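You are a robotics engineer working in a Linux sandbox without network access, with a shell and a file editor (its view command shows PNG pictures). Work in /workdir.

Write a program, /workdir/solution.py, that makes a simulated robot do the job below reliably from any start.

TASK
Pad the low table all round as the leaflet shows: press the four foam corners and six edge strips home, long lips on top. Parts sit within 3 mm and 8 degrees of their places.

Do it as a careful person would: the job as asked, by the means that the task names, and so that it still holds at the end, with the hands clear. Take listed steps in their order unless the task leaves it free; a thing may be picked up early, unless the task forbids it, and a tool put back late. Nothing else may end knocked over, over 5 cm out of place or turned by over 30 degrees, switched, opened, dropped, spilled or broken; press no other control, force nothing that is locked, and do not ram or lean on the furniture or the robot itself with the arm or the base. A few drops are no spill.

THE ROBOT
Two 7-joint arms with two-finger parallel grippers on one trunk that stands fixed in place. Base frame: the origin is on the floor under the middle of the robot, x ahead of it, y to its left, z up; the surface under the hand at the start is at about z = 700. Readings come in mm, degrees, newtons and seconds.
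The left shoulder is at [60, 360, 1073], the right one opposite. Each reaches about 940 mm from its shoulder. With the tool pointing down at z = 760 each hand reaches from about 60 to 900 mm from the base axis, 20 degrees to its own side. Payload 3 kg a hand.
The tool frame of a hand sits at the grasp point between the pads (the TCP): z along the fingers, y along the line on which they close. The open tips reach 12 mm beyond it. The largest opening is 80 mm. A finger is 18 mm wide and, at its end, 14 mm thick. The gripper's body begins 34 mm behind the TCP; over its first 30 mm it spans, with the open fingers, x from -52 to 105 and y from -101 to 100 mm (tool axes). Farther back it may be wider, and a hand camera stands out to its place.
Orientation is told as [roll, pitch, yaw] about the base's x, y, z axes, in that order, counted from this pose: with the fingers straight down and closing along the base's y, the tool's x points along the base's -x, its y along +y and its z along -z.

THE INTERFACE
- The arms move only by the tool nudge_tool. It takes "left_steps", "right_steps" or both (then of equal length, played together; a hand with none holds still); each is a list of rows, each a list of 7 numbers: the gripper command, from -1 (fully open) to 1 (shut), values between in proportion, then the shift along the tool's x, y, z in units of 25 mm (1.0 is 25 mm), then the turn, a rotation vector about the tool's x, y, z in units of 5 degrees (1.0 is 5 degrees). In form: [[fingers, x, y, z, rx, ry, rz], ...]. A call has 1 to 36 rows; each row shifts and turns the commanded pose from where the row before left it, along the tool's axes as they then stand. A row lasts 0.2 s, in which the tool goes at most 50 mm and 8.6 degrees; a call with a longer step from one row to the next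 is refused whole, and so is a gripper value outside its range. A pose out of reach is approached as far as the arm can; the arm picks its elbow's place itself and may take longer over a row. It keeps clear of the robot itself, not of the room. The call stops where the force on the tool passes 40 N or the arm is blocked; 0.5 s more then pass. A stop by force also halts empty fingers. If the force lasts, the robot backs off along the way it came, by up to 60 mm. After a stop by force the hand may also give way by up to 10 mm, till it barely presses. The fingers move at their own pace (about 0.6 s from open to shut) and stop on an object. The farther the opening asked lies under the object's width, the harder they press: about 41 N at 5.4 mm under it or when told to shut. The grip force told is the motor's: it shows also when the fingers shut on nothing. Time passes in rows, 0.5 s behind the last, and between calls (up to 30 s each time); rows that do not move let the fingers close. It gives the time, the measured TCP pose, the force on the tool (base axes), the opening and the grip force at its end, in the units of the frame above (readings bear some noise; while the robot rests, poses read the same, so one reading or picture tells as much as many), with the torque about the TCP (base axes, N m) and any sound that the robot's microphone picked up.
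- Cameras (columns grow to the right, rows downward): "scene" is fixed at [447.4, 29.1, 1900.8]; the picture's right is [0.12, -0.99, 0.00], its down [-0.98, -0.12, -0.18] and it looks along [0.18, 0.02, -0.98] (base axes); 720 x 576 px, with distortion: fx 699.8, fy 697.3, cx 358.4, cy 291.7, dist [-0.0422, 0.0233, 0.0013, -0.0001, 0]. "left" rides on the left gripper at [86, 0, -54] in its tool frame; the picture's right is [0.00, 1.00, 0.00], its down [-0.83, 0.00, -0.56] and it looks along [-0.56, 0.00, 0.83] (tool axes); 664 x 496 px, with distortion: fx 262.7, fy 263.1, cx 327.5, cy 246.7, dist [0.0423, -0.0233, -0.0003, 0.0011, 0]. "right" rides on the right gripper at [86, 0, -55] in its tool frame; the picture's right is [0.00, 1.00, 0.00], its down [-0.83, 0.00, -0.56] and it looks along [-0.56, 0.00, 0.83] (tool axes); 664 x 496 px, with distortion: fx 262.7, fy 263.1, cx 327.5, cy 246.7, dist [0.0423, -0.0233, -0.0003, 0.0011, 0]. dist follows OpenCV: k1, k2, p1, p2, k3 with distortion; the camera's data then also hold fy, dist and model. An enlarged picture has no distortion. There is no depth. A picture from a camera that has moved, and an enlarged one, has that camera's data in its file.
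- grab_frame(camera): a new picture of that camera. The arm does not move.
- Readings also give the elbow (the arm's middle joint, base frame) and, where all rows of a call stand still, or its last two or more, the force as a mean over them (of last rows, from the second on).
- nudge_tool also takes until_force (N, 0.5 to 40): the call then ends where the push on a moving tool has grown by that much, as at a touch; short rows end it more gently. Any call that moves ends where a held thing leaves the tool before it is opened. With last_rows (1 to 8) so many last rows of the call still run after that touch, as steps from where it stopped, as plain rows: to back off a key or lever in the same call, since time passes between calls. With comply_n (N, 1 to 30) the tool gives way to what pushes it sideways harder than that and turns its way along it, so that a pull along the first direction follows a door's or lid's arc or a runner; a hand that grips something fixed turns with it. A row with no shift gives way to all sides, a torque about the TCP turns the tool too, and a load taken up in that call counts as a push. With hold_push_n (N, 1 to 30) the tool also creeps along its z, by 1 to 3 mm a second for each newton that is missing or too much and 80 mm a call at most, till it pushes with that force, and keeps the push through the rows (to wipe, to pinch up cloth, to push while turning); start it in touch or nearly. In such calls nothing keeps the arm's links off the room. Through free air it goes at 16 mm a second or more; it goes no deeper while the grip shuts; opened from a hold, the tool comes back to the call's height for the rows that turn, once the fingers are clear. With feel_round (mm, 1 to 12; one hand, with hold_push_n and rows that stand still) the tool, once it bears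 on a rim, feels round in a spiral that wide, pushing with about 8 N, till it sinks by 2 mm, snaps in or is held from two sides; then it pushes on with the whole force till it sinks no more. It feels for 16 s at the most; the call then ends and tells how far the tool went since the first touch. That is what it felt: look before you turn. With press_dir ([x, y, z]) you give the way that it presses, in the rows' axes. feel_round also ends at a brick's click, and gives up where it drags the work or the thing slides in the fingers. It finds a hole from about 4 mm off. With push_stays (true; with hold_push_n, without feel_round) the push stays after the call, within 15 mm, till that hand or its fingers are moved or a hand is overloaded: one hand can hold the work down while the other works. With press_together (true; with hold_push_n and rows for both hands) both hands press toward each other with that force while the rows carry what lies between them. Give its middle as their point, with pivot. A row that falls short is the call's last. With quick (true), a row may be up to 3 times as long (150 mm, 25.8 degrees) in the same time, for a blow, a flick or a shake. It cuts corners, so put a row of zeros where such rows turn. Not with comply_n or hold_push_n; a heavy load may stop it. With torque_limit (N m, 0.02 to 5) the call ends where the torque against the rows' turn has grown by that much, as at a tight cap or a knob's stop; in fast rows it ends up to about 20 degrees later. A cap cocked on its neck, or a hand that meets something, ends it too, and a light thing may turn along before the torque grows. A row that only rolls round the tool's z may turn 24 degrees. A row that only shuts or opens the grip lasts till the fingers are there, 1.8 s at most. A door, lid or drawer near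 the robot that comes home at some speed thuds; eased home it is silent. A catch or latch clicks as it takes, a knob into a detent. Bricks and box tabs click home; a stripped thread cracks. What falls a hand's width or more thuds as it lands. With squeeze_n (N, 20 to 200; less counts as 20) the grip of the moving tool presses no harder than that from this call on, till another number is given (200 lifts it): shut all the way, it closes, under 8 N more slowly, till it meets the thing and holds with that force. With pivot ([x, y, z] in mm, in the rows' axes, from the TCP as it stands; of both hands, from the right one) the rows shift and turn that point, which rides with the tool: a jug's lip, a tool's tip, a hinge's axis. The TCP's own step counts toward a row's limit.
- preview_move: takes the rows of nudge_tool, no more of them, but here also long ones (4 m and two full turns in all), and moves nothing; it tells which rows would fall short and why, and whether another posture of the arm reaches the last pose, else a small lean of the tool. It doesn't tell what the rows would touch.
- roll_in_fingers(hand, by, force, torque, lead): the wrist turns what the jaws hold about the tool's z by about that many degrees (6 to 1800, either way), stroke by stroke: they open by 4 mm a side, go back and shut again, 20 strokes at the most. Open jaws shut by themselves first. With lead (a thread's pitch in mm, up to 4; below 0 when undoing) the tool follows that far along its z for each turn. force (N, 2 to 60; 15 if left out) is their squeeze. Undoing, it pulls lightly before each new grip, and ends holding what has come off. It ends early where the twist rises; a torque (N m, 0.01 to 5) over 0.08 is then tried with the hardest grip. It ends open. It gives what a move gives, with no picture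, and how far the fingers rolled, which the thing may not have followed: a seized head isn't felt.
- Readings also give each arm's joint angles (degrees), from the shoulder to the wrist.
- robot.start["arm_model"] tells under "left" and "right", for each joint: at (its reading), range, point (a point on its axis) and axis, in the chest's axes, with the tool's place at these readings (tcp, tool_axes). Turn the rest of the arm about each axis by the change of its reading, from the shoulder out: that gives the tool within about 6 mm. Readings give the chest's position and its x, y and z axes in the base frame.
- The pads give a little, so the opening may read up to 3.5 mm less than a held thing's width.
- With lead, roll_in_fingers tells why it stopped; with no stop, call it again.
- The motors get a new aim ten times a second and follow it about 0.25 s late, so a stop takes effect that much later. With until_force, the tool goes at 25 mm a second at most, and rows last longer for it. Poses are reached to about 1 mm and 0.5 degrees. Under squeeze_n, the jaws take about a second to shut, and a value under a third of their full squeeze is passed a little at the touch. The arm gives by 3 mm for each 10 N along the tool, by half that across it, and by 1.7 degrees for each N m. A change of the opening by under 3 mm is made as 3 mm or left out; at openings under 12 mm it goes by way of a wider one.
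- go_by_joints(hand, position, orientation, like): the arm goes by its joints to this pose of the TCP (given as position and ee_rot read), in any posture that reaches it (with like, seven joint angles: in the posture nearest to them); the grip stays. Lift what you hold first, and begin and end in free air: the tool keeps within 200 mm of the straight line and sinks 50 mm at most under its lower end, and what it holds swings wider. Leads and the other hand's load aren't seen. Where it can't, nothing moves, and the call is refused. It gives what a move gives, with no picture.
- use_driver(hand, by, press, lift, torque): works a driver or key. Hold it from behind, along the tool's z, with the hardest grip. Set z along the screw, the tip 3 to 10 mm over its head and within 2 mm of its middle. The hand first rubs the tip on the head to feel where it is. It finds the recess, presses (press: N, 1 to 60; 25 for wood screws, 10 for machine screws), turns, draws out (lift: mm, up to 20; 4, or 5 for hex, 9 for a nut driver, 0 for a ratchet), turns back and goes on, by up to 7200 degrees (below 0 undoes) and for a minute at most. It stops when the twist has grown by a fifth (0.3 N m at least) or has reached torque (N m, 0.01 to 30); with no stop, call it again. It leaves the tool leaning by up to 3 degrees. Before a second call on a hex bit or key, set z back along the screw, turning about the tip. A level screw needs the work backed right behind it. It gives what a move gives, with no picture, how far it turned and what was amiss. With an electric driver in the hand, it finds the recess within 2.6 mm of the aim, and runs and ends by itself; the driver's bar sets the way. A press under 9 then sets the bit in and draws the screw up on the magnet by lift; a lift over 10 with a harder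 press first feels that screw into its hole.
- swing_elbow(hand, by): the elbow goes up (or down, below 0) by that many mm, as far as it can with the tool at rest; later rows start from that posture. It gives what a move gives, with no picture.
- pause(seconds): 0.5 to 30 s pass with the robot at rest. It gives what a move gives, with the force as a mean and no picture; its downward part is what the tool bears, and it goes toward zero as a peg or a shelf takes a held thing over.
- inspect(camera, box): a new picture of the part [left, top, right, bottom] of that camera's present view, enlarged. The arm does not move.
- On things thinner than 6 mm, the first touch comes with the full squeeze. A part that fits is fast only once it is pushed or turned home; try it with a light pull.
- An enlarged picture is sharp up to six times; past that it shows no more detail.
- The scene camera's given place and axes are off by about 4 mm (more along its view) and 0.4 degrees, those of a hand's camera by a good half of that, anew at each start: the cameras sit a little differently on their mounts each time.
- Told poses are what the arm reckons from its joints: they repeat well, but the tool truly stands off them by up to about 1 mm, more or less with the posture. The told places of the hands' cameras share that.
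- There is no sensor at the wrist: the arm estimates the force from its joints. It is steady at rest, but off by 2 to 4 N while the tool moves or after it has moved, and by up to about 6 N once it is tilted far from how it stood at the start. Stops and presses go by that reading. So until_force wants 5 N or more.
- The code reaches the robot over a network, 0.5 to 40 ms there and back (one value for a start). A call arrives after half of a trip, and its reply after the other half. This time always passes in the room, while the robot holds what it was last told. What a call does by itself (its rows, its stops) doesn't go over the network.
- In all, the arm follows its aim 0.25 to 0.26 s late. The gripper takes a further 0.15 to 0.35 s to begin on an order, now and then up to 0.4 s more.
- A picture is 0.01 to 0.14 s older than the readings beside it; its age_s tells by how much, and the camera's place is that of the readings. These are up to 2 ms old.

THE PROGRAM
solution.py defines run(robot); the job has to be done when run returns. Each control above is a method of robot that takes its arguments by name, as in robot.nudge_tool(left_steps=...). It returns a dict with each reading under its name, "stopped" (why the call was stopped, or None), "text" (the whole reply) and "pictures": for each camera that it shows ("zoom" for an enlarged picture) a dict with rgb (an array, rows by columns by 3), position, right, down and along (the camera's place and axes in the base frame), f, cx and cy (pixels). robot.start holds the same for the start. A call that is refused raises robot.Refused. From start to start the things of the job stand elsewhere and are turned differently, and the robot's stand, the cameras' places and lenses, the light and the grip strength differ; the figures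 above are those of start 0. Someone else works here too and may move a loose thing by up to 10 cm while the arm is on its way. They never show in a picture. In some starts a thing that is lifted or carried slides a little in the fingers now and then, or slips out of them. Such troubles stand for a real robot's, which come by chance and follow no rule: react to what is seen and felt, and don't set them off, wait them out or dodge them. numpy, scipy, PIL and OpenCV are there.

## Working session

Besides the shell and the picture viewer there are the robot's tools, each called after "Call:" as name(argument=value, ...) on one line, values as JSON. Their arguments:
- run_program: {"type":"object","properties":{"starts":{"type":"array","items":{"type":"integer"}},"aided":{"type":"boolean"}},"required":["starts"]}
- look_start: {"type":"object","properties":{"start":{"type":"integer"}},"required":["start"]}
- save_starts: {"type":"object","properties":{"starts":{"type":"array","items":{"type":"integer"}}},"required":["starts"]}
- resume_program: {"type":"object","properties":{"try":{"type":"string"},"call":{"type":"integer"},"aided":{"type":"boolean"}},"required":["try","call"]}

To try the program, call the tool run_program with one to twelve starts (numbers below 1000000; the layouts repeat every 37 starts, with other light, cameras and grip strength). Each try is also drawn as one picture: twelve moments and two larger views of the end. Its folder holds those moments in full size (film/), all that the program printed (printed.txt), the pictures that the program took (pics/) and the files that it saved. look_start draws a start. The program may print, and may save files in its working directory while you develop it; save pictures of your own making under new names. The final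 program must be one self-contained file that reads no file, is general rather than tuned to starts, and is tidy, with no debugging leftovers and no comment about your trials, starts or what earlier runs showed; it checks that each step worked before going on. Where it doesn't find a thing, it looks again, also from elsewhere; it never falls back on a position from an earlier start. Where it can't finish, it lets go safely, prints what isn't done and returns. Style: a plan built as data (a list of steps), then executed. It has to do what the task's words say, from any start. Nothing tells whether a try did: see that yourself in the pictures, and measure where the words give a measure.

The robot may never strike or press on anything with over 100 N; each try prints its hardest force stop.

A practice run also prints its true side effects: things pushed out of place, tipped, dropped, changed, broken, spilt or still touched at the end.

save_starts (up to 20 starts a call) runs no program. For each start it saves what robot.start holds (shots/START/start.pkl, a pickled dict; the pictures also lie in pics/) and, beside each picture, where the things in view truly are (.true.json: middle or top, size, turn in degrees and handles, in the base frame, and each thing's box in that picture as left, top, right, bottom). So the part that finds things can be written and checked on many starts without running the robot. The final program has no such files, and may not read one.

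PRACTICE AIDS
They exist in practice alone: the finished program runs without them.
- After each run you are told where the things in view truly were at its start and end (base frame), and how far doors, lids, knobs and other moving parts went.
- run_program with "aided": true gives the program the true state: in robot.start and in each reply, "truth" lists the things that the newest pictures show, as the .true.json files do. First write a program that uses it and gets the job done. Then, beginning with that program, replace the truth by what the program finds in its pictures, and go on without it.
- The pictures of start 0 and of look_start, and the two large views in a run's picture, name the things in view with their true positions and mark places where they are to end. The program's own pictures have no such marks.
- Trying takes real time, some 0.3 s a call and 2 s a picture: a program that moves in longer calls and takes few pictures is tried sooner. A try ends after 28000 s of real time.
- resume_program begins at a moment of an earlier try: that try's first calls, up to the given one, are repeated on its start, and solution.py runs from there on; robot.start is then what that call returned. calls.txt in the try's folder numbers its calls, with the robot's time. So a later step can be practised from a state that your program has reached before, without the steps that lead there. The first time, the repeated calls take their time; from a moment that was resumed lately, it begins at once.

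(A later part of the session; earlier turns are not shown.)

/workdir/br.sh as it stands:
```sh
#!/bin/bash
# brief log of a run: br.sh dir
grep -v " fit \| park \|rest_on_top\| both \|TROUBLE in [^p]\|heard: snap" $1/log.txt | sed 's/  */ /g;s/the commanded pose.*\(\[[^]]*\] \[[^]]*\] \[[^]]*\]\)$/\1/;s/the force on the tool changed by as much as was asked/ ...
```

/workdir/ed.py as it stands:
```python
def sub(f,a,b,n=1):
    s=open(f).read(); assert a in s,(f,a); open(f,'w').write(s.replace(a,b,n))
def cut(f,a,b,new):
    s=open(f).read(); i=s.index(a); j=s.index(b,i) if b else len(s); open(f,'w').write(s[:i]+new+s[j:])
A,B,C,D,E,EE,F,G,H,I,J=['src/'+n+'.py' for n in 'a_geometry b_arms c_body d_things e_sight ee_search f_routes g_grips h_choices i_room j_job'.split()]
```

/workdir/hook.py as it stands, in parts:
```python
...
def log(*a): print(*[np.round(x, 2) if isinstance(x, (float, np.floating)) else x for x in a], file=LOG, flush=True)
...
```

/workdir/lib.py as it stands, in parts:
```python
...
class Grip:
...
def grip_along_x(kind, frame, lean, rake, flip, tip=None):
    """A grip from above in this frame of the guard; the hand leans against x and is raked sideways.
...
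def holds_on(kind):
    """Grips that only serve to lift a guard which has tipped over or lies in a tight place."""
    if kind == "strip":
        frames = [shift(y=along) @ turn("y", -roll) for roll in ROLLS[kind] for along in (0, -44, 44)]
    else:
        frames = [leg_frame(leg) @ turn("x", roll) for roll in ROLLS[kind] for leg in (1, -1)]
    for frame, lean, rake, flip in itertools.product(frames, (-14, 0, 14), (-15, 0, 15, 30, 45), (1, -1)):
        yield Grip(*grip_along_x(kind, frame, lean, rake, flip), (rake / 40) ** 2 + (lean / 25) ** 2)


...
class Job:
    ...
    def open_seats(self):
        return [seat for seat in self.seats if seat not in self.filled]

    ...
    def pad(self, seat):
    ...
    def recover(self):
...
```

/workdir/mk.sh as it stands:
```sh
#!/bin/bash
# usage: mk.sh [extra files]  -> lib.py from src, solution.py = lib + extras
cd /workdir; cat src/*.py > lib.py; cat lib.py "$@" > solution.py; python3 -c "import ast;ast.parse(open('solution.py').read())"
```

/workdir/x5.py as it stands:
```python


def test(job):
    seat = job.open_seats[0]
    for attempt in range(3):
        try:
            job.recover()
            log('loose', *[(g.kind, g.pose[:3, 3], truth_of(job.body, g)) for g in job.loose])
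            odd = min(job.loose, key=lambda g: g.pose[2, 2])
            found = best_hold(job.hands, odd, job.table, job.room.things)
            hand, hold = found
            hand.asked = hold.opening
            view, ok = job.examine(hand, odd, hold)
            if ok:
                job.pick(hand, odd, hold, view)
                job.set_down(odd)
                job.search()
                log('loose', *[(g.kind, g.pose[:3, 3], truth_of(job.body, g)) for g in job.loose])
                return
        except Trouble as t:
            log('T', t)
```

```bash
cd /workdir && cut -c1-220 runs/032_start10/log.txt
```

```text
#234 t=339 recover
#234 t=339 search
  #238 fit table None ok 0.93 402 moved [-0.1  0.   0.5  0.1 -0.   0. ] err [-0.4  2.4  4.2] dyaw -0.5 tilt 3.5/3 
  #238 fit strip None ok 0.93 37 moved [ 0.1 -0.1 -0.2  0.  -0.   0.1] err [ 4.4  3.5 -6. ] dyaw -0.1 tilt 0.3/90 
  #238 fit strip None ok 1.00 27 moved [ 0.1 -0.2 -0.1 -0.  -0.  -0. ] err [ 4.2  2.5 -3.6] dyaw -0.6 tilt 0.2/90 
  #238 fit strip None ok 0.99 69 moved [-0.1  0.3  0.5 -0.  -0.  -0.1] err [-3.5  2.1  4.8] dyaw 0.3 tilt 0.9/90 
  #238 fit strip None ok 1.00 29 moved [-0.  -0.2  0.1 -0.  -0.   0.1] err [ 2.9  2.4 -0.6] dyaw -0.1 tilt 0.2/90 
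  #238 fit corner None ok 0.94 29 moved [-0.2  0.2 -0.1 -0.  -0.  -0. ] err [-0.7 -1.7 -2.5] dyaw -0.6 tilt 0.2/90 
  #238 fit corner None ok 0.97 30 moved [-0.2 -0.  -0.1  0.  -0.  -0.1] err [-0.1 -3.6 -4.2] dyaw -0.4 tilt 0.4/90 
  #238 fit strip None ok 0.92 72 moved [ 0.1 -0.3  0.2  0.   0.2  0.2] err [ 2.1 -1.3 -0.6] dyaw -0.7 tilt 3.6/176 
loose ('strip', array([765.3, 518.6, 726. ]), 'err [ 4.4  3.5 -6. ] dyaw -0.1 tilt 0.3/90') ('strip', array([837.3, 517.4, 728.4]), 'err [ 4.2  2.5 -3.6] dyaw -0.6 tilt 0.2/90') ('strip', array([ 901.5, -152.9,  736.8]),
  #243 examine False err [ 2.2  1.8 -0.5] dyaw -0.2 tilt 87.4/176 0.85 0.84 0.86 0.9 0.9 0.97 0.82 0.85
#243 t=360 recover
#243 t=360 search
  #247 fit table None ok 0.93 396 moved [-0.  -0.2  0.1  0.  -0.  -0. ] err [-0.4  2.2  4.2] dyaw -0.5 tilt 3.5/3 
  #247 fit strip None ok 1.00 28 moved [ 0.  -0.5  0.1  0.   0.   0.1] err [ 4.4  3.  -5.9] dyaw -0.1 tilt 0.3/90 
  #247 fit strip None ok 1.00 33 moved [ 0.4 -0.3 -0.1 -0.  -0.   0.2] err [ 4.5  2.2 -3.7] dyaw -0.4 tilt 0.2/90 
  #247 fit strip None ok 0.97 67 moved [-0.1 -0.1  0.2  0.1  0.   0. ] err [-3.6  1.9  5. ] dyaw 0.4 tilt 1.0/90 
  #247 fit strip None ok 0.94 30 moved [ 0.4  0.4  0.3  0.  -0.  -0. ] err [ 3.3  2.8 -0.3] dyaw -0.1 tilt 0.2/90 
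  #247 fit corner None ok 0.92 34 moved [-0.4 -0.2  0.1 -0.   0.  -0. ] err [-1.1 -1.8 -2.3] dyaw -0.6 tilt 0.2/90 
  #247 fit corner None ok 1.00 25 moved [-0.2 -0.1 -0.1  0.  -0.  -0.1] err [-0.3 -3.6 -4.3] dyaw -0.4 tilt 0.4/90 
  #247 fit strip None ok 0.85 73 moved [-0.7 -0.5  1.8 -0.3 -0.   0.4] err [1.6 1.3 1.3] dyaw -0.4 tilt 87.4/176 
loose ('strip', array([765.3, 518.2, 726.1]), 'err [ 4.4  3.  -5.9] dyaw -0.1 tilt 0.3/90') ('strip', array([837.6, 517.1, 728.3]), 'err [ 4.5  2.2 -3.7] dyaw -0.4 tilt 0.2/90') ('strip', array([ 901.4, -153.1,  737. ]),
  #252 examine True err [ 2.4  1.8 -0.5] dyaw -0.2 tilt 87.7/176 0.82 0.85 0.86 0.84 0.97 0.88 0.87 0.88
  #255 fit strip None ok 0.92 207 moved [-0.3 -3.6  0.8  0.1 -0.7  0.6] err [ 2.2 -1.8  0.3] dyaw -0.2 tilt 88.4/176 
#265 t=402 set_down 
#265 t=402 hand_over  
#265 t=402 park left
  #268 fit strip right ok 0.81 39 moved [-1.5  3.5 -1.  -2.8  4.1 -4.2] err [ 0.4  1.5 -0.7] dyaw -6.4 tilt 57.6/122 open 22.4 16.3N
  #272 fit strip right ok 0.99 134 moved [-3.4 -3.5  0.4  1.4 -5.4  3.9] err [-2.9 -1.7  0. ] dyaw -1.2 tilt 59.8/122 open 22.4 16.3N
#288 t=439 park right
  #290 fit strip left FAIL 0.49 34 moved [0. 0. 0. 0. 0. 0.] err [-5.9 -0.9 -1.3] dyaw -4.0 tilt 59.7/121 open 16.8 6.9N
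  #292 fit strip left FAIL 0.40 19 moved [0. 0. 0. 0. 0. 0.] err [-5.  -1.1 -0.7] dyaw -0.5 tilt 3.6/92 open 16.8 6.5N
#296 t=454 search
  #300 fit table None ok 0.92 402 moved [ 0.4  0.1 -0.1 -0.   0.   0. ] err [0.  2.2 4.1] dyaw -0.5 tilt 3.5/3 
  #300 fit strip None ok 0.93 39 moved [ 0.4  0.4  0.2  0.  -0.   0.1] err [ 4.8  3.4 -5.8] dyaw -0.0 tilt 0.3/90 
  #300 fit strip None ok 0.96 27 moved [ 0.1  0.3  0.1  0.   0.  -0.2] err [ 4.7  2.5 -3.5] dyaw -0.7 tilt 0.2/90 
  #300 fit strip None ok 0.97 73 moved [ 0.2  0.4  0.1  0.   0.  -0.1] err [-3.4  2.3  5.1] dyaw 0.3 tilt 1.0/90 
  #300 fit strip None ok 1.00 29 moved [-0.  -0.2  0.   0.  -0.   0. ] err [ 3.3  2.5 -0.3] dyaw -0.1 tilt 0.2/90 
  #300 fit corner None ok 0.97 31 moved [ 0.  -0.1  0.1 -0.  -0.   0. ] err [-1.1 -2.  -2.3] dyaw -0.6 tilt 0.2/90 
  #300 fit corner None ok 0.94 33 moved [-0.3 -0.2  0.1  0.  -0.   0.2] err [-0.6 -3.9 -4.2] dyaw -0.3 tilt 0.4/90 
  #300 fit strip None FAIL 0.08 6 moved [0. 0. 0. 0. 0. 0.] err [14.4 -4.8  4.4] dyaw 8.5 tilt 3.4/174 
  #304 fit table None ok 0.81 556 moved [-0.3 -0.3 -1.2 -0.8  0.1  0. ] err [-0.4  0.9  2.9] dyaw -0.5 tilt 3.3/3 
  #304 fit strip None ok 0.70 82 moved [-5.8 -3.4  2.9  0.1 -0.1 -0.1] err [-0.9 -0.1 -2.9] dyaw -0.1 tilt 0.4/90 
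  #304 fit strip None ok 0.64 61 moved [-4.5 -3.1  0.8 -0.  -0.1  0.6] err [ 0.2 -0.6 -2.7] dyaw -0.0 tilt 0.3/90 
  #304 fit strip None ok 0.89 124 moved [ 0.4 -0.3 -0.2  0.1  0.   0.1] err [-2.9  2.   4.9] dyaw 0.4 tilt 1.0/90 
  #304 fit strip None ok 0.72 73 moved [-3.5 -3.1 -0.4 -0.  -0.1  0. ] err [-0.2 -0.5 -0.7] dyaw -0.1 tilt 0.3/90 
  #304 fit corner None ok 0.93 70 moved [ 0.2  2.3  3.5 -0.1 -0.1  0.6] err [-0.9  0.3  1.3] dyaw 0.0 tilt 0.3/90 
  #304 fit corner None ok 0.85 53 moved [ 0.4  4.2  3.3 -0.1 -0.  -0. ] err [-0.1  0.3 -1. ] dyaw -0.3 tilt 0.4/90 
loose ('strip', array([760.1, 514.9, 729.1]), 'err [-0.9 -0.1 -2.9] dyaw -0.1 tilt 0.4/90') ('strip', array([833.2, 514.4, 729.3]), 'err [ 0.2 -0.6 -2.7] dyaw -0.0 tilt 0.3/90') ('strip', array([ 902. , -153. ,  736.9]),
```

View /workdir/runs/032_start10/film.png

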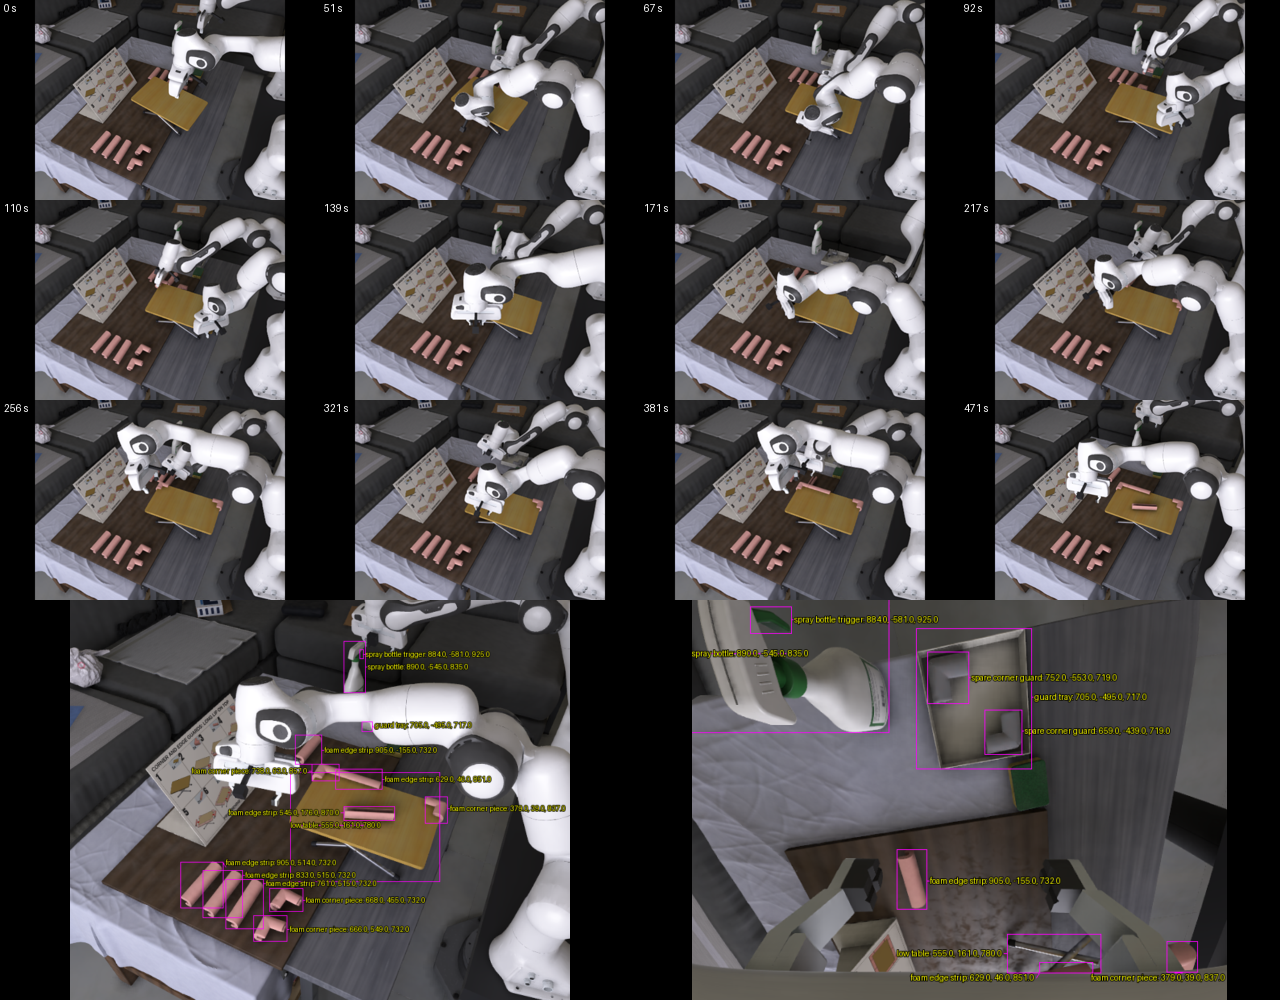

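```bash
cd /workdir && cat t27.py; ls runs/032_start10/pics | head -50 | tr '\n' ' '; sed -n 25,62p runs/032_start10/calls.txt | cut -c1-200
```

```text
from off import *
import sys
R=Rec(sys.argv[1]); ims=[]
ns=[n for n in R.R if int(sys.argv[2])<=n<=int(sys.argv[3])]; print(ns)
for n in ns[-6:]:
    v=R.at(n); ims.append(overlay(v,R.room.things,1))
while len(ims)%3: ims.append(ims[0]*0)
cv2.imwrite('pics/a.png',np.vstack([np.hstack(ims[k:k+3]) for k in range(0,len(ims),3)]))
268_right.json 268_right.png 271_left.json 271_left.png 272_right.json 272_right.png 275_right.json 275_right.png 278_right.json 278_right.png 281_left.json 281_left.png 282_right.json 282_right.png 285_right.json 285_right.png 288_right.json 288_right.png 291_right.json 291_right.png 305_right.json 305_right.png 307_left.json 307_left.png 309_left.json 309_left.png 328_left.json 328_left.png 331_left.json 331_left.png 338_left.json 338_left.png 339_right.json 339_right.png 342_left.json 342_left.png 343_right.json 343_right.png 25 75.3 s nudge_tool
26 75.3 s grab_frame
27 76.7 s nudge_tool
28 76.7 s grab_frame
29 78.9 s nudge_tool
30 79.6 s nudge_tool
31 80.3 s nudge_tool
32 81.0 s nudge_tool
33 81.7 s nudge_tool
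34 83.5 s nudge_tool
35 84.5 s pause
36 85.5 s pause
37 86.8 s nudge_tool
38 87.9 s nudge_tool
39 91.6 s nudge_tool
40 94.7 s nudge_tool
41 94.7 s grab_frame
42 94.8 s grab_frame
43 95.8 s nudge_tool
44 98.3 s nudge_tool
45 99.0 s nudge_tool
46 99.7 s nudge_tool
47 100.4 s nudge_tool
48 101.1 s nudge_tool
49 103.9 s nudge_tool
50 103.9 s grab_frame
51 105.8 s nudge_tool
52 106.6 s nudge_tool
53 107.3 s nudge_tool
54 108.0 s nudge_tool
55 108.7 s nudge_tool
56 108.7 s grab_frame
57 109.9 s nudge_tool
58 110.6 s nudge_tool
59 111.3 s nudge_tool
60 112.0 s nudge_tool
61 112.8 s nudge_tool
62 112.8 s grab_frame
```

```bash
cd /workdir && python3 - <<'EOF'
import cv2,numpy as np
n=['305_right','307_left','309_left','328_left','331_left','338_left']
ims=[cv2.imread(f'runs/032_start10/pics/{k}.png') for k in n]
cv2.imwrite('pics/a.png',np.vstack([np.hstack(ims[:3]),np.hstack(ims[3:])]))
EOF
cat off.py
```

```text
"""offline helpers"""
import json
import glob, pickle
from lib import *
from tools import sheet, load
exec(open('dev.py').read())
class FakeRobot:
    def __init__(s, start): s.start = start
def views_of(run, start=36):
    S = pickle.load(open(f'{run}/shots.pkl', 'rb'))
    files = [f for f in sorted(glob.glob(f'{run}/pics/*.png')) if 'zoom' not in f][3:]
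    b = Body(FakeRobot(pickle.load(open(f'shots/{start}/start.pkl', 'rb'))))
    cams = {n: Camera() for n in ('left', 'right', 'scene')}
    for s, f in zip(S, files):
        b.reading = s['reading']; owner = {h.name: h for h in b.hands}.get(s['cam'])
        s['view'] = View(load(f), cams[s['cam']], b.hands, owner); s['hand'] = owner
    return S, b, cams
def overlay(view, things, scale=2, robot=False, box=None):
    im = cv2.resize(np.clip(view.rgb[:, :, ::-1] * 1.3, 0, 255).astype('u1'), None, fx=scale, fy=scale, interpolation=cv2.INTER_CUBIC)
    if robot:
        g = np.mgrid[0:view.size[1], 0:view.size[0]][::-1].reshape(2, -1).T
        m = np.isfinite(view.robot_depth(view.rays(g))).reshape(view.size[::-1]).astype('u1')
        cv2.drawContours(im, [c * scale for c in cv2.findContours(m, cv2.RETR_LIST, cv2.CHAIN_APPROX_NONE)[0]], -1, (255, 255, 0), 1)
    for t in things:
        if not t.colour: continue
        pts, across = view.outline(t, things)
        if not len(pts): continue
        px = view.pixels(apply(view.frame_of(t), pts)); off, found = view.find_edges(px, across, t.colour, 3)
        for p, o, f in zip(px, off, found):
            cv2.circle(im, tuple(((p + .5) * scale * 16 - 8).astype(int)), 20, (0, 255, 0) if f and abs(o) < 1.2 else (0, 160, 255) if f else (0, 0, 255), -1, cv2.LINE_AA, 4)
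    if box: im = im[box[1] * scale:box[3] * scale, box[0] * scale:box[2] * scale]
    return im
def show6(p): 
    t = untwist(p); return np.r_[t[:3], np.degrees(t[3:])]
def layout(s):
    T={}
    for f in glob.glob(f'shots/{s}/pics/*.true.json'):
        for t in json.load(open(f))['things']: T[(t['name'],tuple(t['centre']))]=t
    T=list(T.values()); tt=near(T,'table',[600,0])
    st=np.array([t['centre'] for t in T if 'strip' in t['name']]); x0=st[:,0].min(); yl=st[:,1].max()
    G=[Thing('strip',shift(x0+72*k,y,732)) for k in range(3) for y in (yl,yl-670)]
    G+=[Thing('corner',shift(x0-94,yl+dy,732)@turn('z',135)) for dy in (-60,34,-621,-719)]
    return Thing('table',true_table(tt)),G,Body(FakeRobot(pickle.load(open(f'shots/{s}/start.pkl','rb'))))
class Rec:
    """rebuilds the room at the looks of a run"""
    def __init__(s, run):
        s.run=run; s.R={r['n']:r for r in pickle.load(open(f'{run}/rec.pkl','rb'))}
        s.b=Body(FakeRobot(next(iter(s.R.values()))['reading'])); s.room=Room(s.b); s.H={h.name:h for h in s.b.hands}
        s.F=dict(zip(s.R,sorted([f for f in glob.glob(f'{run}/pics/*.png') if 'zoom' not in f and not f.split('/')[-1].startswith('000')],key=lambda f:int(f.split('/')[-1].split('_')[0]))))
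    def view(s,n):
        r=s.R[n]; s.b.reading=r['reading']; h=s.H[r['hand']]
        for k,(p,c) in r['cams'].items(): s.room.cameras[s.H[k]].pose,s.room.cameras[s.H[k]].cast=p,c
        v=View(load(s.F[n]),s.room.cameras[h],s.b.hands,h); v.n=n; return v
    def at(s,n):
        v=s.view(n); T=s.R[n]['things']; room=s.room
        room.table=Thing('table',T[0][1]) if T else None
        room.guards=[Thing(k,p,{'table':room.table,**s.H}.get(c),w and (Grip(*w,0) if isinstance(w,tuple) else Grip(inverse(p),w,0))) for k,p,c,w in T[2:] if k!='leaflet']; room.fixtures=[Thing(k,p) for k,p,c,w in T[2:] if k=='leaflet']
        return v
    def guard(s,p): return min(s.room.guards,key=lambda g:np.linalg.norm(g.place[:len(p),3]-p))
    def held(s): return [g for g in s.room.guards if isinstance(g.carrier,Hand)][0]
def pinkish(v): return np.uint8(np.dstack([v.colours['pink']*0,v.colours['yellow'],v.colours['pink']])*255)
```

View /workdir/pics/a.png

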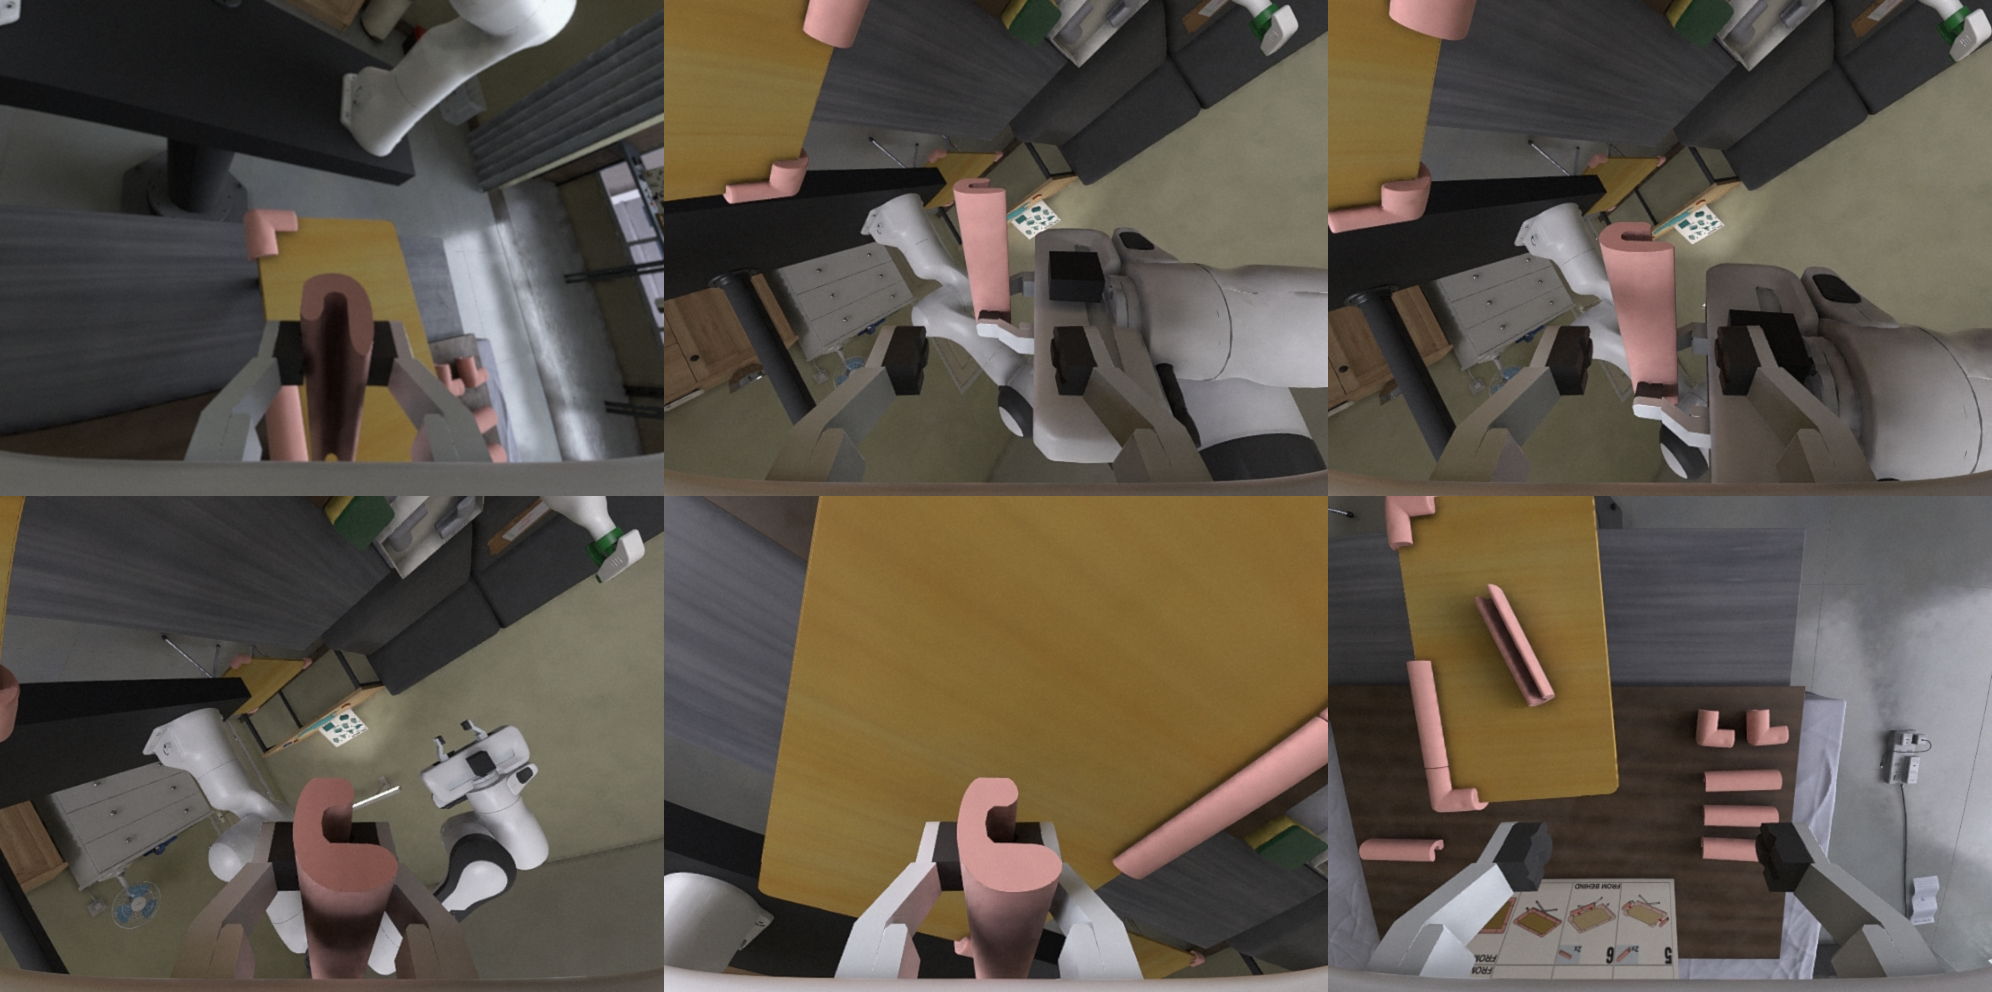

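```bash
cd /workdir && cat > e8.py <<'EOF'
from ed import *
sub(G, '''        yield Grip(*grip_along_x(kind, frame, lean, rake, flip), (rake / 40) ** 2 + (lean / 25) ** 2)''',
'''        tip = -5.0 if frame[2, 2] > 0.9 else None
        yield Grip(*grip_along_x(kind, frame, lean, rake, flip, tip), (rake / 40) ** 2 + (lean / 25) ** 2)''')
EOF
python3 e8.py; sed -i 's/odd = min(job.loose, key=lambda g: g.pose\[2, 2\])/odd = min(job.loose, key=lambda g: g.pose[2, 2] + gap(g.pose, job.hands[0].pose)[0] * 0)/' x5.py; W=170 ./br.sh runs/030_start12 | sed -n '/#5[67]/,$p' | head -20;  W=170 ./br.sh runs/029_start10 | tail -22; W=170 ./br.sh runs/030_start2 | head -14;  W=170 ./br.sh runs/030_start29 | head -14
```

```text
#564 t=751 pad one strip second long side
 #564 choose left [734.1 464.8 730.8] grip 10 
 #566 examine True err [ 0.6 -2.6 2.4] dyaw -0.1 tilt 1.4/90 0.95 0.79 0.83 0.83 0.73 0.77
 TROUBLE in pad the strip is not where it was
#568 t=758 recover
#568 t=758 search
#572 t=767 pad one strip second long side
 #572 choose left [681.2 481.9 729.8] grip 10 
 #576 examine False err [ 2.1 -0.8 0.4] dyaw -0.7 tilt 61.0/26 0.64 0.48 0.92 0.67 0.37 0.59
 TROUBLE in pad no strip can be brought there
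#576 t=780 recover
#576 t=780 search
#580 t=787 pad one strip second long side
 TROUBLE in pad no strip can be brought there
#580 t=787 recover
#580 t=787 search
#584 t=790 pad one strip second long side
 TROUBLE in pad no strip can be brought there
#584 t=790 recover
#584 t=790 search
 #47 take_places block 0 [-3.3 0.3 2.3] err [ 0.7 2.5 -1.5] dyaw 0.4 tilt 3.7/3
 #75 push_home True past 0.55 F -1.92 [ 0.6 -1.8 4.1] hold [-3.7 1.4 2.1] curve -10:4 -8:3 -6:-0 -5:1 -3:2 -2:1 -1:2 -1:3 1:3
#80 t=130 pad the other corner first long side
 #80 choose right [ 667.3 -107.7 731.5] grip 8
 #82 examine True err [-0.2 -2.3 1. ] dyaw -0.4 tilt 0.6/90 0.96 0.01 0.05 0.72
 #102 take_places block 4 [-0.8 0.4 -0.3] err [2.7 1.6 3.1] dyaw 0.2 tilt 4.1/3
 #103 stopped in row 3 (right hand): the held thing left the tool; [] [-1.1, -0.1, 0.5] [-1.7, 1.6, -0.8]
 #104 stopped in row 2 (right hand): the held thing left the tool; ['heard: thud'] [-1.2, 1.7, 0.2] [-0.9, 0.9, 0.6]
 TROUBLE in pad stopped in row 2 (right hand): the held thing left the tool; the commanded pose is now the measured one
#108 t=172 recover
#113 t=177 search
#117 t=188 pad the other corner first long side
 TROUBLE in pad no corner can be brought there
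#117 t=188 recover
#117 t=188 pad the other corner first long side
 TROUBLE in pad no corner can be brought there
#117 t=188 recover
#117 t=188 pad the other corner first long side
 TROUBLE in pad no corner can be brought there
#117 t=188 recover
#117 t=188 pad the other corner first long side
 TROUBLE in pad no corner can be brought there
#0 t=0 survey
 #10 survey [ 0.1 0.9 1.8 -0.1 -0.1 -0.2] [ 1.8 2. 5.3 -0. -0. -0.1] 10 [678. 41. 856.6] err [-0.1 -0.2 1.4] dyaw -0.0 tilt 0.2/0
#10 t=20 bring_within_reach
#24 t=79 pad one corner first long side
 #24 choose left [568.5 303.8 735.1] grip 4 
 #26 examine True err [-2. -0. 0.4] dyaw -0.2 tilt 0.6/90 0.98 0.01 0.05 0.68
 TROUBLE in pad the corner is not where it was
#28 t=85 recover
#28 t=85 search
#36 t=102 pad one corner first long side
 TROUBLE in pad no corner can be brought there
#36 t=102 recover
#36 t=102 search
#40 t=113 pad one corner first long side
#0 t=0 survey
 #10 survey [-0. -0.6 1. 0.2 -0.3 0.1] [ 0.1 3. -1.7 0.1 -0.2 -0.1] 10 [607.5 126.8 855.8] err [-1.1 0.4 0.6] dyaw 0.3 tilt 0.1/0
#10 t=21 bring_within_reach
#24 t=78 pad one corner first long side
 #24 choose left [568.6 403.2 733.6] grip 4 
 #26 examine True err [-1. 0.6 -0.3] dyaw -0.3 tilt 0.3/90 0.98 0.01 0.06 0.6
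 TROUBLE in pad the corner is not where it was
#28 t=85 recover
#28 t=85 search
#32 t=95 pad one corner first long side
 TROUBLE in pad no corner can be brought there
#32 t=95 recover
#32 t=95 search
#36 t=101 pad one corner first long side
```

```bash
cd /workdir && cat > x6.py <<'EOF'


def test(job):
    for seat in job.open_seats[:STEPS]:
        for attempt in range(4):
            try:
                if attempt or FIRST_RECOVER and seat is job.open_seats[0] and not hasattr(job, 'did'):
                    job.did = True
                    job.recover()
                job.pad(seat)
                break
            except Trouble as t:
                log('T', t)
        else:
            return
STEPS, FIRST_RECOVER = 2, True
EOF
python3 res.py 030_start12 576 x6.py
```

```text
(no output)
```

Call:
resume_program(try="030_start12", call=576, aided=true)

```text
start 12: the program ran to its end; ended at 1031 s after 181 calls; force stops 0; side effects: none; picture: runs/033_start12/film.png
truly, at the start (base frame, mm): low table middle [605.0, 126.0, 787.0], turned -9.0 degrees; foam corner piece middle [568.0, 405.0, 732.0], turned 41.0 degrees; foam corner piece middle [567.0, -156.0, 732.0], turned 44.0 degrees; foam corner piece middle [567.0, -254.0, 732.0], turned 47.0 degrees; foam corner piece middle [566.0, 499.0, 732.0], turned 50.0 degrees; foam edge strip middle [661.0, 465.0, 732.0], turned -88.0 degrees; foam edge strip middle [661.0, -205.0, 732.0], turned -93.0 degrees; foam edge strip middle [733.0, 465.0, 732.0], turned -91.0 degrees; foam edge strip middle [733.0, -205.0, 732.0], turned -88.0 degrees; foam edge strip middle [805.0, 465.0, 732.0], turned -93.0 degrees; foam edge strip middle [805.0, -205.0, 732.0], turned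 -91.0 degrees
truly, at the end (base frame, mm): low table middle [570.0, 104.0, 780.0], turned 3.0 degrees; foam corner piece middle [740.0, 224.0, 857.0], turned 138.0 degrees; foam corner piece middle [393.0, -16.0, 837.0], turned -42.0 degrees; foam corner piece middle [752.0, 5.0, 857.0], turned 48.0 degrees; foam corner piece middle [381.0, 203.0, 837.0], turned -132.0 degrees; foam edge strip middle [756.0, 115.0, 858.0], turned 93.0 degrees; foam edge strip middle [644.0, -11.0, 851.0], turned 3.0 degrees; foam edge strip middle [489.0, 219.0, 843.0], turned -177.0 degrees; foam edge strip middle [503.0, -19.0, 843.0], turned 3.0 degrees; foam edge strip middle [630.0, 227.0, 851.0], turned -177.0 degrees; foam edge strip middle [377.0, 93.0, 837.0], turned -87.0 degrees; dark work board middle [785.0, 130.0, 707.0], turned -90.0 degrees; sponge middle [522.0, -385.0, 716.0]
truly, parts that move: spray bottle trigger turns from 0 (shut) to 20 (open) degrees: -0 at the start, -0 to -0 on the way, -0 at the end
```

```bash
cd /workdir && grep -v "fit .* None\|fit table" runs/033_start12/log.txt | cut -c1-200
```

```text
#576 t=780 recover
#576 t=780 search
#580 t=787 pad one strip of the second long side
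  #580 choose left [680.9 482.  729.9] grip 10 
  #585 examine False err [ 0.3 -0.   1.8] dyaw -0.4 tilt 63.7/26 0.75 0.71 0.98 0.84 0.72 0.73 0.8 0.75
  #585 choose left [805.9 464.5 731.4] grip 2 
  #588 examine True err [ 1.  -2.   0.9] dyaw -0.0 tilt 0.8/90 0.98 0.8 0.82 0.85 0.8 0.79 0.81 0.81
  #604 fit strip left ok 0.89 82 moved [ 0.3  2.4 -2.3  1.1  1.3  0.3] err [ 1.   1.2 -1.9] dyaw -0.1 tilt 4.5/90 open 21.8 17.0N
  #604 take_places block 2 err [ 0.3 -0.1  2.6] dyaw 0.7 tilt 3.1/3
  #612 fit strip left ok 0.63 61 moved [-0.9 -0.1  1.4 -1.  -1.  -0.4] err [-0.   1.1 -1. ] dyaw 0.2 tilt 2.4/91 open 21.8 16.7N
  #617 fit strip left ok 0.63 62 moved [-0.3 -0.3  0.4 -0.3 -1.7 -0.4] err [-0.3  0.3  0.4] dyaw 0.1 tilt 2.7/90 open 21.8 16.0N
  #620 fit strip left ok 0.93 117 moved [ 1.2 -0.3 -1.4 -0.3 -6.8  0.4] err [-0.4 -0.2 -0.1] dyaw -0.4 tilt 7.1/97 open 33.2 21.5N
  #626 fit strip left ok 0.90 111 moved [ 0.1 -0.1  0.5 -0.  -0.   0. ] err [-0.1 -0.2  1. ] dyaw 0.4 tilt 2.9/90 open 33.2 21.9N
  #629 rest_on_top dz -0.37 [-0.8 -1.1  3.8]
    #640  ['heard: snap'] [-4.0, 5.0, 8.7] [0.4, -0.8, -0.6]
  #640 push_home True past 2.02 F -5.35 [-4.   5.   8.7] hold [ 0.4 -0.8 -0.6] curve -11:1 -10:2 -8:1 -8:1 -5:1 -5:1 -3:1 -2:2 -1:4 -0:4 2:4
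#645 t=875 pad the other strip of the second long side
  #645 choose left [685.7 483.8 726.5] grip 187 RELAY
  #648 examine True err [0.4 0.3 1.8] dyaw -0.5 tilt 63.8/26 0.7 0.76 0.98 0.85 0.75 0.71 0.8 0.76
#656 t=894 set_down 
#656 t=894 hand_over  
#656 t=894 park right
  #659 fit strip left ok 0.84 72 moved [ 7.6 -4.7 -1.4  0.   2.1 -0.3] err [ 6.8 -4.4 -0.8] dyaw -0.3 tilt 32.5/61 open 23.8 18.4N
  #663 fit strip left ok 0.96 104 moved [-6.6  4.8  2.2  0.3 -2.8 -0.6] err [0.2 0.9 1. ] dyaw -1.0 tilt 29.7/60 open 23.8 18.6N
#683 t=933 park left
    #685 by joints [-16.8  -5.3   1.2 123.5  -0.1  61.5 -80.6] 938.6
  #686 fit strip right ok 1.00 58 moved [-0.8  3.   0.5  2.6 -6.7  0.5] err [-0.7  2.8  0.6] dyaw -0.4 tilt 23.1/67 open 19.2 16.9N
  #688 fit strip right ok 0.85 60 moved [ 1.   1.3 -0.5  0.3 -0.8  0.1] err [ 1.1  4.2 -0.4] dyaw 0.2 tilt 3.4/91 open 19.5 16.8N
  #692 choose left [566.8 105.9 873.4] grip 10 
#692 t=947 park right
  #698 examine True err [ 0.7 -0.7  1.4] dyaw -0.3 tilt 2.3/92 1.0 0.86 0.83 0.89 0.78 0.78 0.83 0.79
  #715 fit strip left ok 0.58 68 moved [ 0.6  1.2 -1.9  1.1 -1.8  0.4] err [ 0.6  0.9 -1.3] dyaw 0.3 tilt 4.4/92 open 22.0 16.5N
  #715 take_places block 2 err [-0.6 -0.5  2.2] dyaw 0.1 tilt 3.2/3
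  #723 fit strip left ok 0.64 65 moved [ 0.4 -0.3 -2.6 -2.  -0.4 -0.9] err [ 1.1  0.7 -4.5] dyaw -0.7 tilt 1.4/90 open 22.0 17.3N
  #726 fit strip left ok 0.78 87 moved [0.3 0.5 1.9 2.4 0.2 0.6] err [ 1.3  1.8 -2.4] dyaw 0.0 tilt 6.0/89 open 22.0 17.6N
  #732 fit strip left ok 0.91 107 moved [-1.5 -1.4  2.2 -1.9 -0.5 -0.2] err [0.1 0.2 0.3] dyaw 0.4 tilt 1.6/91 open 35.5 23.5N
  #737 fit strip left ok 0.87 89 moved [ 0.2 -0.2  0.3 -0.6 -0.1 -0.4] err [-0.5 -0.4  0.4] dyaw -0.1 tilt 2.6/90 open 35.5 21.3N
  #741 rest_on_top dz -0.97 [-0.3 -1.5  2.7]
    #752  ['heard: snap'] [-7.0, 9.0, 6.1] [1.4, -4.0, 2.4]
  #752 push_home True past 2.14 F -9.42 [-7.   9.   6.1] hold [ 1.4 -4.   2.4] curve -12:7 -9:3 -9:4 -7:4 -6:3 -4:4 -3:3 -2:5 0:6 1:6 2:7
```

```bash
cd /workdir && python3 res.py 029_start10 117 x6.py; sed -i 's/^STEPS, FIRST_RECOVER = 2/STEPS, FIRST_RECOVER = 1/' solution.py
```

```text
(no output)
```

Call:
resume_program(try="029_start10", call=117, aided=true)

```text
start 10: the program ran to its end; ended at 437 s after 172 calls; force stops 0; side effects: none; picture: runs/034_start10/film.png
truly, at the start (base frame, mm): low table middle [650.0, 153.0, 780.0], turned -8.0 degrees; foam corner piece middle [668.0, 455.0, 732.0], turned 41.0 degrees; foam corner piece middle [667.0, -106.0, 732.0], turned 44.0 degrees; foam corner piece middle [667.0, -204.0, 732.0], turned 47.0 degrees; foam corner piece middle [666.0, 549.0, 732.0], turned 50.0 degrees; foam edge strip middle [761.0, 515.0, 732.0], turned -88.0 degrees; foam edge strip middle [761.0, -155.0, 732.0], turned -93.0 degrees; foam edge strip middle [833.0, 515.0, 732.0], turned -91.0 degrees; foam edge strip middle [833.0, -155.0, 732.0], turned -88.0 degrees; foam edge strip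 middle [905.0, 514.0, 732.0], turned -93.0 degrees; foam edge strip middle [905.0, -155.0, 732.0], turned -91.0 degrees
truly, at the end (base frame, mm): low table middle [544.0, 114.0, 780.0], turned -7.0 degrees; foam corner piece middle [352.0, 11.0, 837.0], turned -29.0 degrees; foam corner piece middle [346.0, 0.0, 717.0], turned 20.0 degrees; foam corner piece middle [705.0, -17.0, 857.0], turned 38.0 degrees; foam corner piece middle [666.0, 549.0, 732.0], turned 50.0 degrees; foam edge strip middle [761.0, 515.0, 732.0], turned -88.0 degrees; foam edge strip middle [761.0, -155.0, 732.0], turned -93.0 degrees; foam edge strip middle [833.0, 515.0, 732.0], turned -91.0 degrees; foam edge strip middle [833.0, -155.0, 732.0], turned -88.0 degrees; foam edge strip middle [905.0, 514.0, 732.0], turned -93.0 degrees; foam edge strip middle [905.0, -155.0, 732.0], turned -91.0 degrees; dark work board middle [885.0, 180.0, 707.0], turned -90.0 degrees; guard leaflet middle [1079.0, 180.0, 848.0], turned -90.0 degrees
truly, parts that move: spray bottle trigger turns from 0 (shut) to 20 (open) degrees: -0 at the start, -0 to -0 on the way, -0 at the end
```

```bash
cd /workdir && grep -v "fit .* None\|fit table" runs/034_start10/log.txt | cut -c1-200
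```

```text
#117 t=188 recover
#117 t=188 search
#121 t=191 pad the other corner of the first long side
  #121 choose left [670.5 455.9 728.7] grip 23 RELAY
  #124 examine True err [-1.3 -1.3 -0.9] dyaw 0.4 tilt 0.8/90 0.92 0.0 0.05 0.65
#138 t=214 set_down 
  #140 fit corner left ok 0.88 93 moved [ 0.3 -2.1 -0.8 -5.3 -2.6 -0.6] err [-0.3 -1.1 -0.2] dyaw -0.2 tilt 7.3/92 open 45.2 13.4N
  #144 choose right [623.7 146.6 877.1] grip 23 
#144 t=225 park left
  #148 examine True err [ 0.6 -1.2 -0.4] dyaw 0.6 tilt 1.3/88 0.92 0.01 0.03 0.52
#158 t=247 park right
  #163 fit corner right ok 0.83 77 moved [ 0.7 -3.1 -2.3 -5.1 -1.5 -0.1] err [ 0.1 -2.1 -0.8] dyaw 0.0 tilt 8.3/97 open 45.2 14.2N
  #163 take_places block 4 err [0.9 3.5 4.9] dyaw -0.2 tilt 3.4/3
  #171 fit corner right ok 0.88 82 moved [ 1.6  0.9  0.9 -3.4 -3.9 -0.1] err [ 1.  -1.6 -0.4] dyaw -0.4 tilt 8.5/97 open 45.2 14.0N
  #177 fit corner right ok 0.93 88 moved [-0.6  1.1  1.4 -0.3 -2.1 -0.3] err [ 0.1 -0.2 -0. ] dyaw -0.6 tilt 5.6/95 open 66.0 16.8N
  #181 fit corner right ok 0.87 93 moved [-0.  -0.2 -0.3  0.1 -0.3 -0. ] err [ 1.3 -0.4  0.4] dyaw -0.1 tilt 4.3/94 open 66.0 17.5N
  #187 fit corner right ok 0.85 93 moved [ 0.1  0.2 -0.1  0.1 -0.1 -0. ] err [1.2 0.  0.2] dyaw -0.4 tilt 4.1/93 open 66.0 17.3N
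  #191 rest_on_top dz -1.72 [-0.2  0.   2.6]
    #192 stopped in row 5 (right hand): the force on the tool changed by as much as was asked; the commanded pose now l [] [-2.4, 1.7, 0.3] [-1.0, 0.7, 3.4]
    #206 stopped in row 2 (left hand): the held thing left the tool; the commanded pose is now the measured one [] [3.6, 1.7, -1.2] [-3.6, -0.7, 1.1]
  #222 push_home False past 6.81 F -23.41 [-21.8 -10.1   1.6] hold [20.7 12.6 -2.2] curve -21:-0 -21:4 -20:5 -18:6 -17:5 -15:4 -14:8 -12:6 -11:4 -10:8 -8:5 -6:6 -6:7 -4:7 -4:4 -2:6 -1:8 -1:11/-0.1 -1:
  #223 fit corner right ok 0.99 92 moved [-0.3  0.4  0.   0.5 -0.2  0.1] err [ 0.6  0.5 -0.2] dyaw -0.2 tilt 3.1/92 open 66.0 16.8N
#225 t=324 press the other corner of the first long side right
  TROUBLE in press the table is not where it was
  TROUBLE in pad the table is not where it was
T the table is not where it was
#227 t=331 recover
#229 t=334 search
#233 t=343 pad the other corner of the first long side
#233 t=343 press the other corner of the first long side right
  #237 take_places block 4 err [-2.2  0.8  2.7] dyaw -0.7 tilt 2.9/3
  #244 fit corner table ok 0.56 35 moved [-3.6 -9.8  0.4 -4.2  2.7 10.7] err [ 3.7  0.7 -4.2] dyaw -10.2 tilt 6.7/92 
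    #253 stopped in row 2 (left hand): the held thing left the tool; the commanded pose is now the measured one [] [5.3, 4.0, -1.5] [-3.0, -2.3, 1.6]
  #269 push_home False past 2.55 F -21.27 [-19.5  -9.7   1.9] hold [20.2 13.  -3.4] curve -13:8 -12:12/-0.2 -11:13/-0.3 -10:15/-0.2 -9:16/-0.3 -8:18/-0.3 -7:3 -7:5 -5:8 -5:10/-0.2 -4:15/-0.3 -3:16/-0.
  TROUBLE in press the corner has not snapped on
  TROUBLE in pad the corner has not snapped on
T the corner has not snapped on
#271 t=392 recover
#273 t=394 search
#277 t=403 pad the other corner of the first long side
#277 t=403 press the other corner of the first long side right
  TROUBLE in take_places the table is not where it was
  TROUBLE in press the table is not where it was
  TROUBLE in pad the table is not where it was
T the table is not where it was
#281 t=415 recover
#281 t=415 search
#285 t=425 pad the other corner of the first long side
#285 t=425 press the other corner of the first long side right
  TROUBLE in take_places the table is not where it was
  TROUBLE in press the table is not where it was
  TROUBLE in pad the table is not where it was
T the table is not where it was
```

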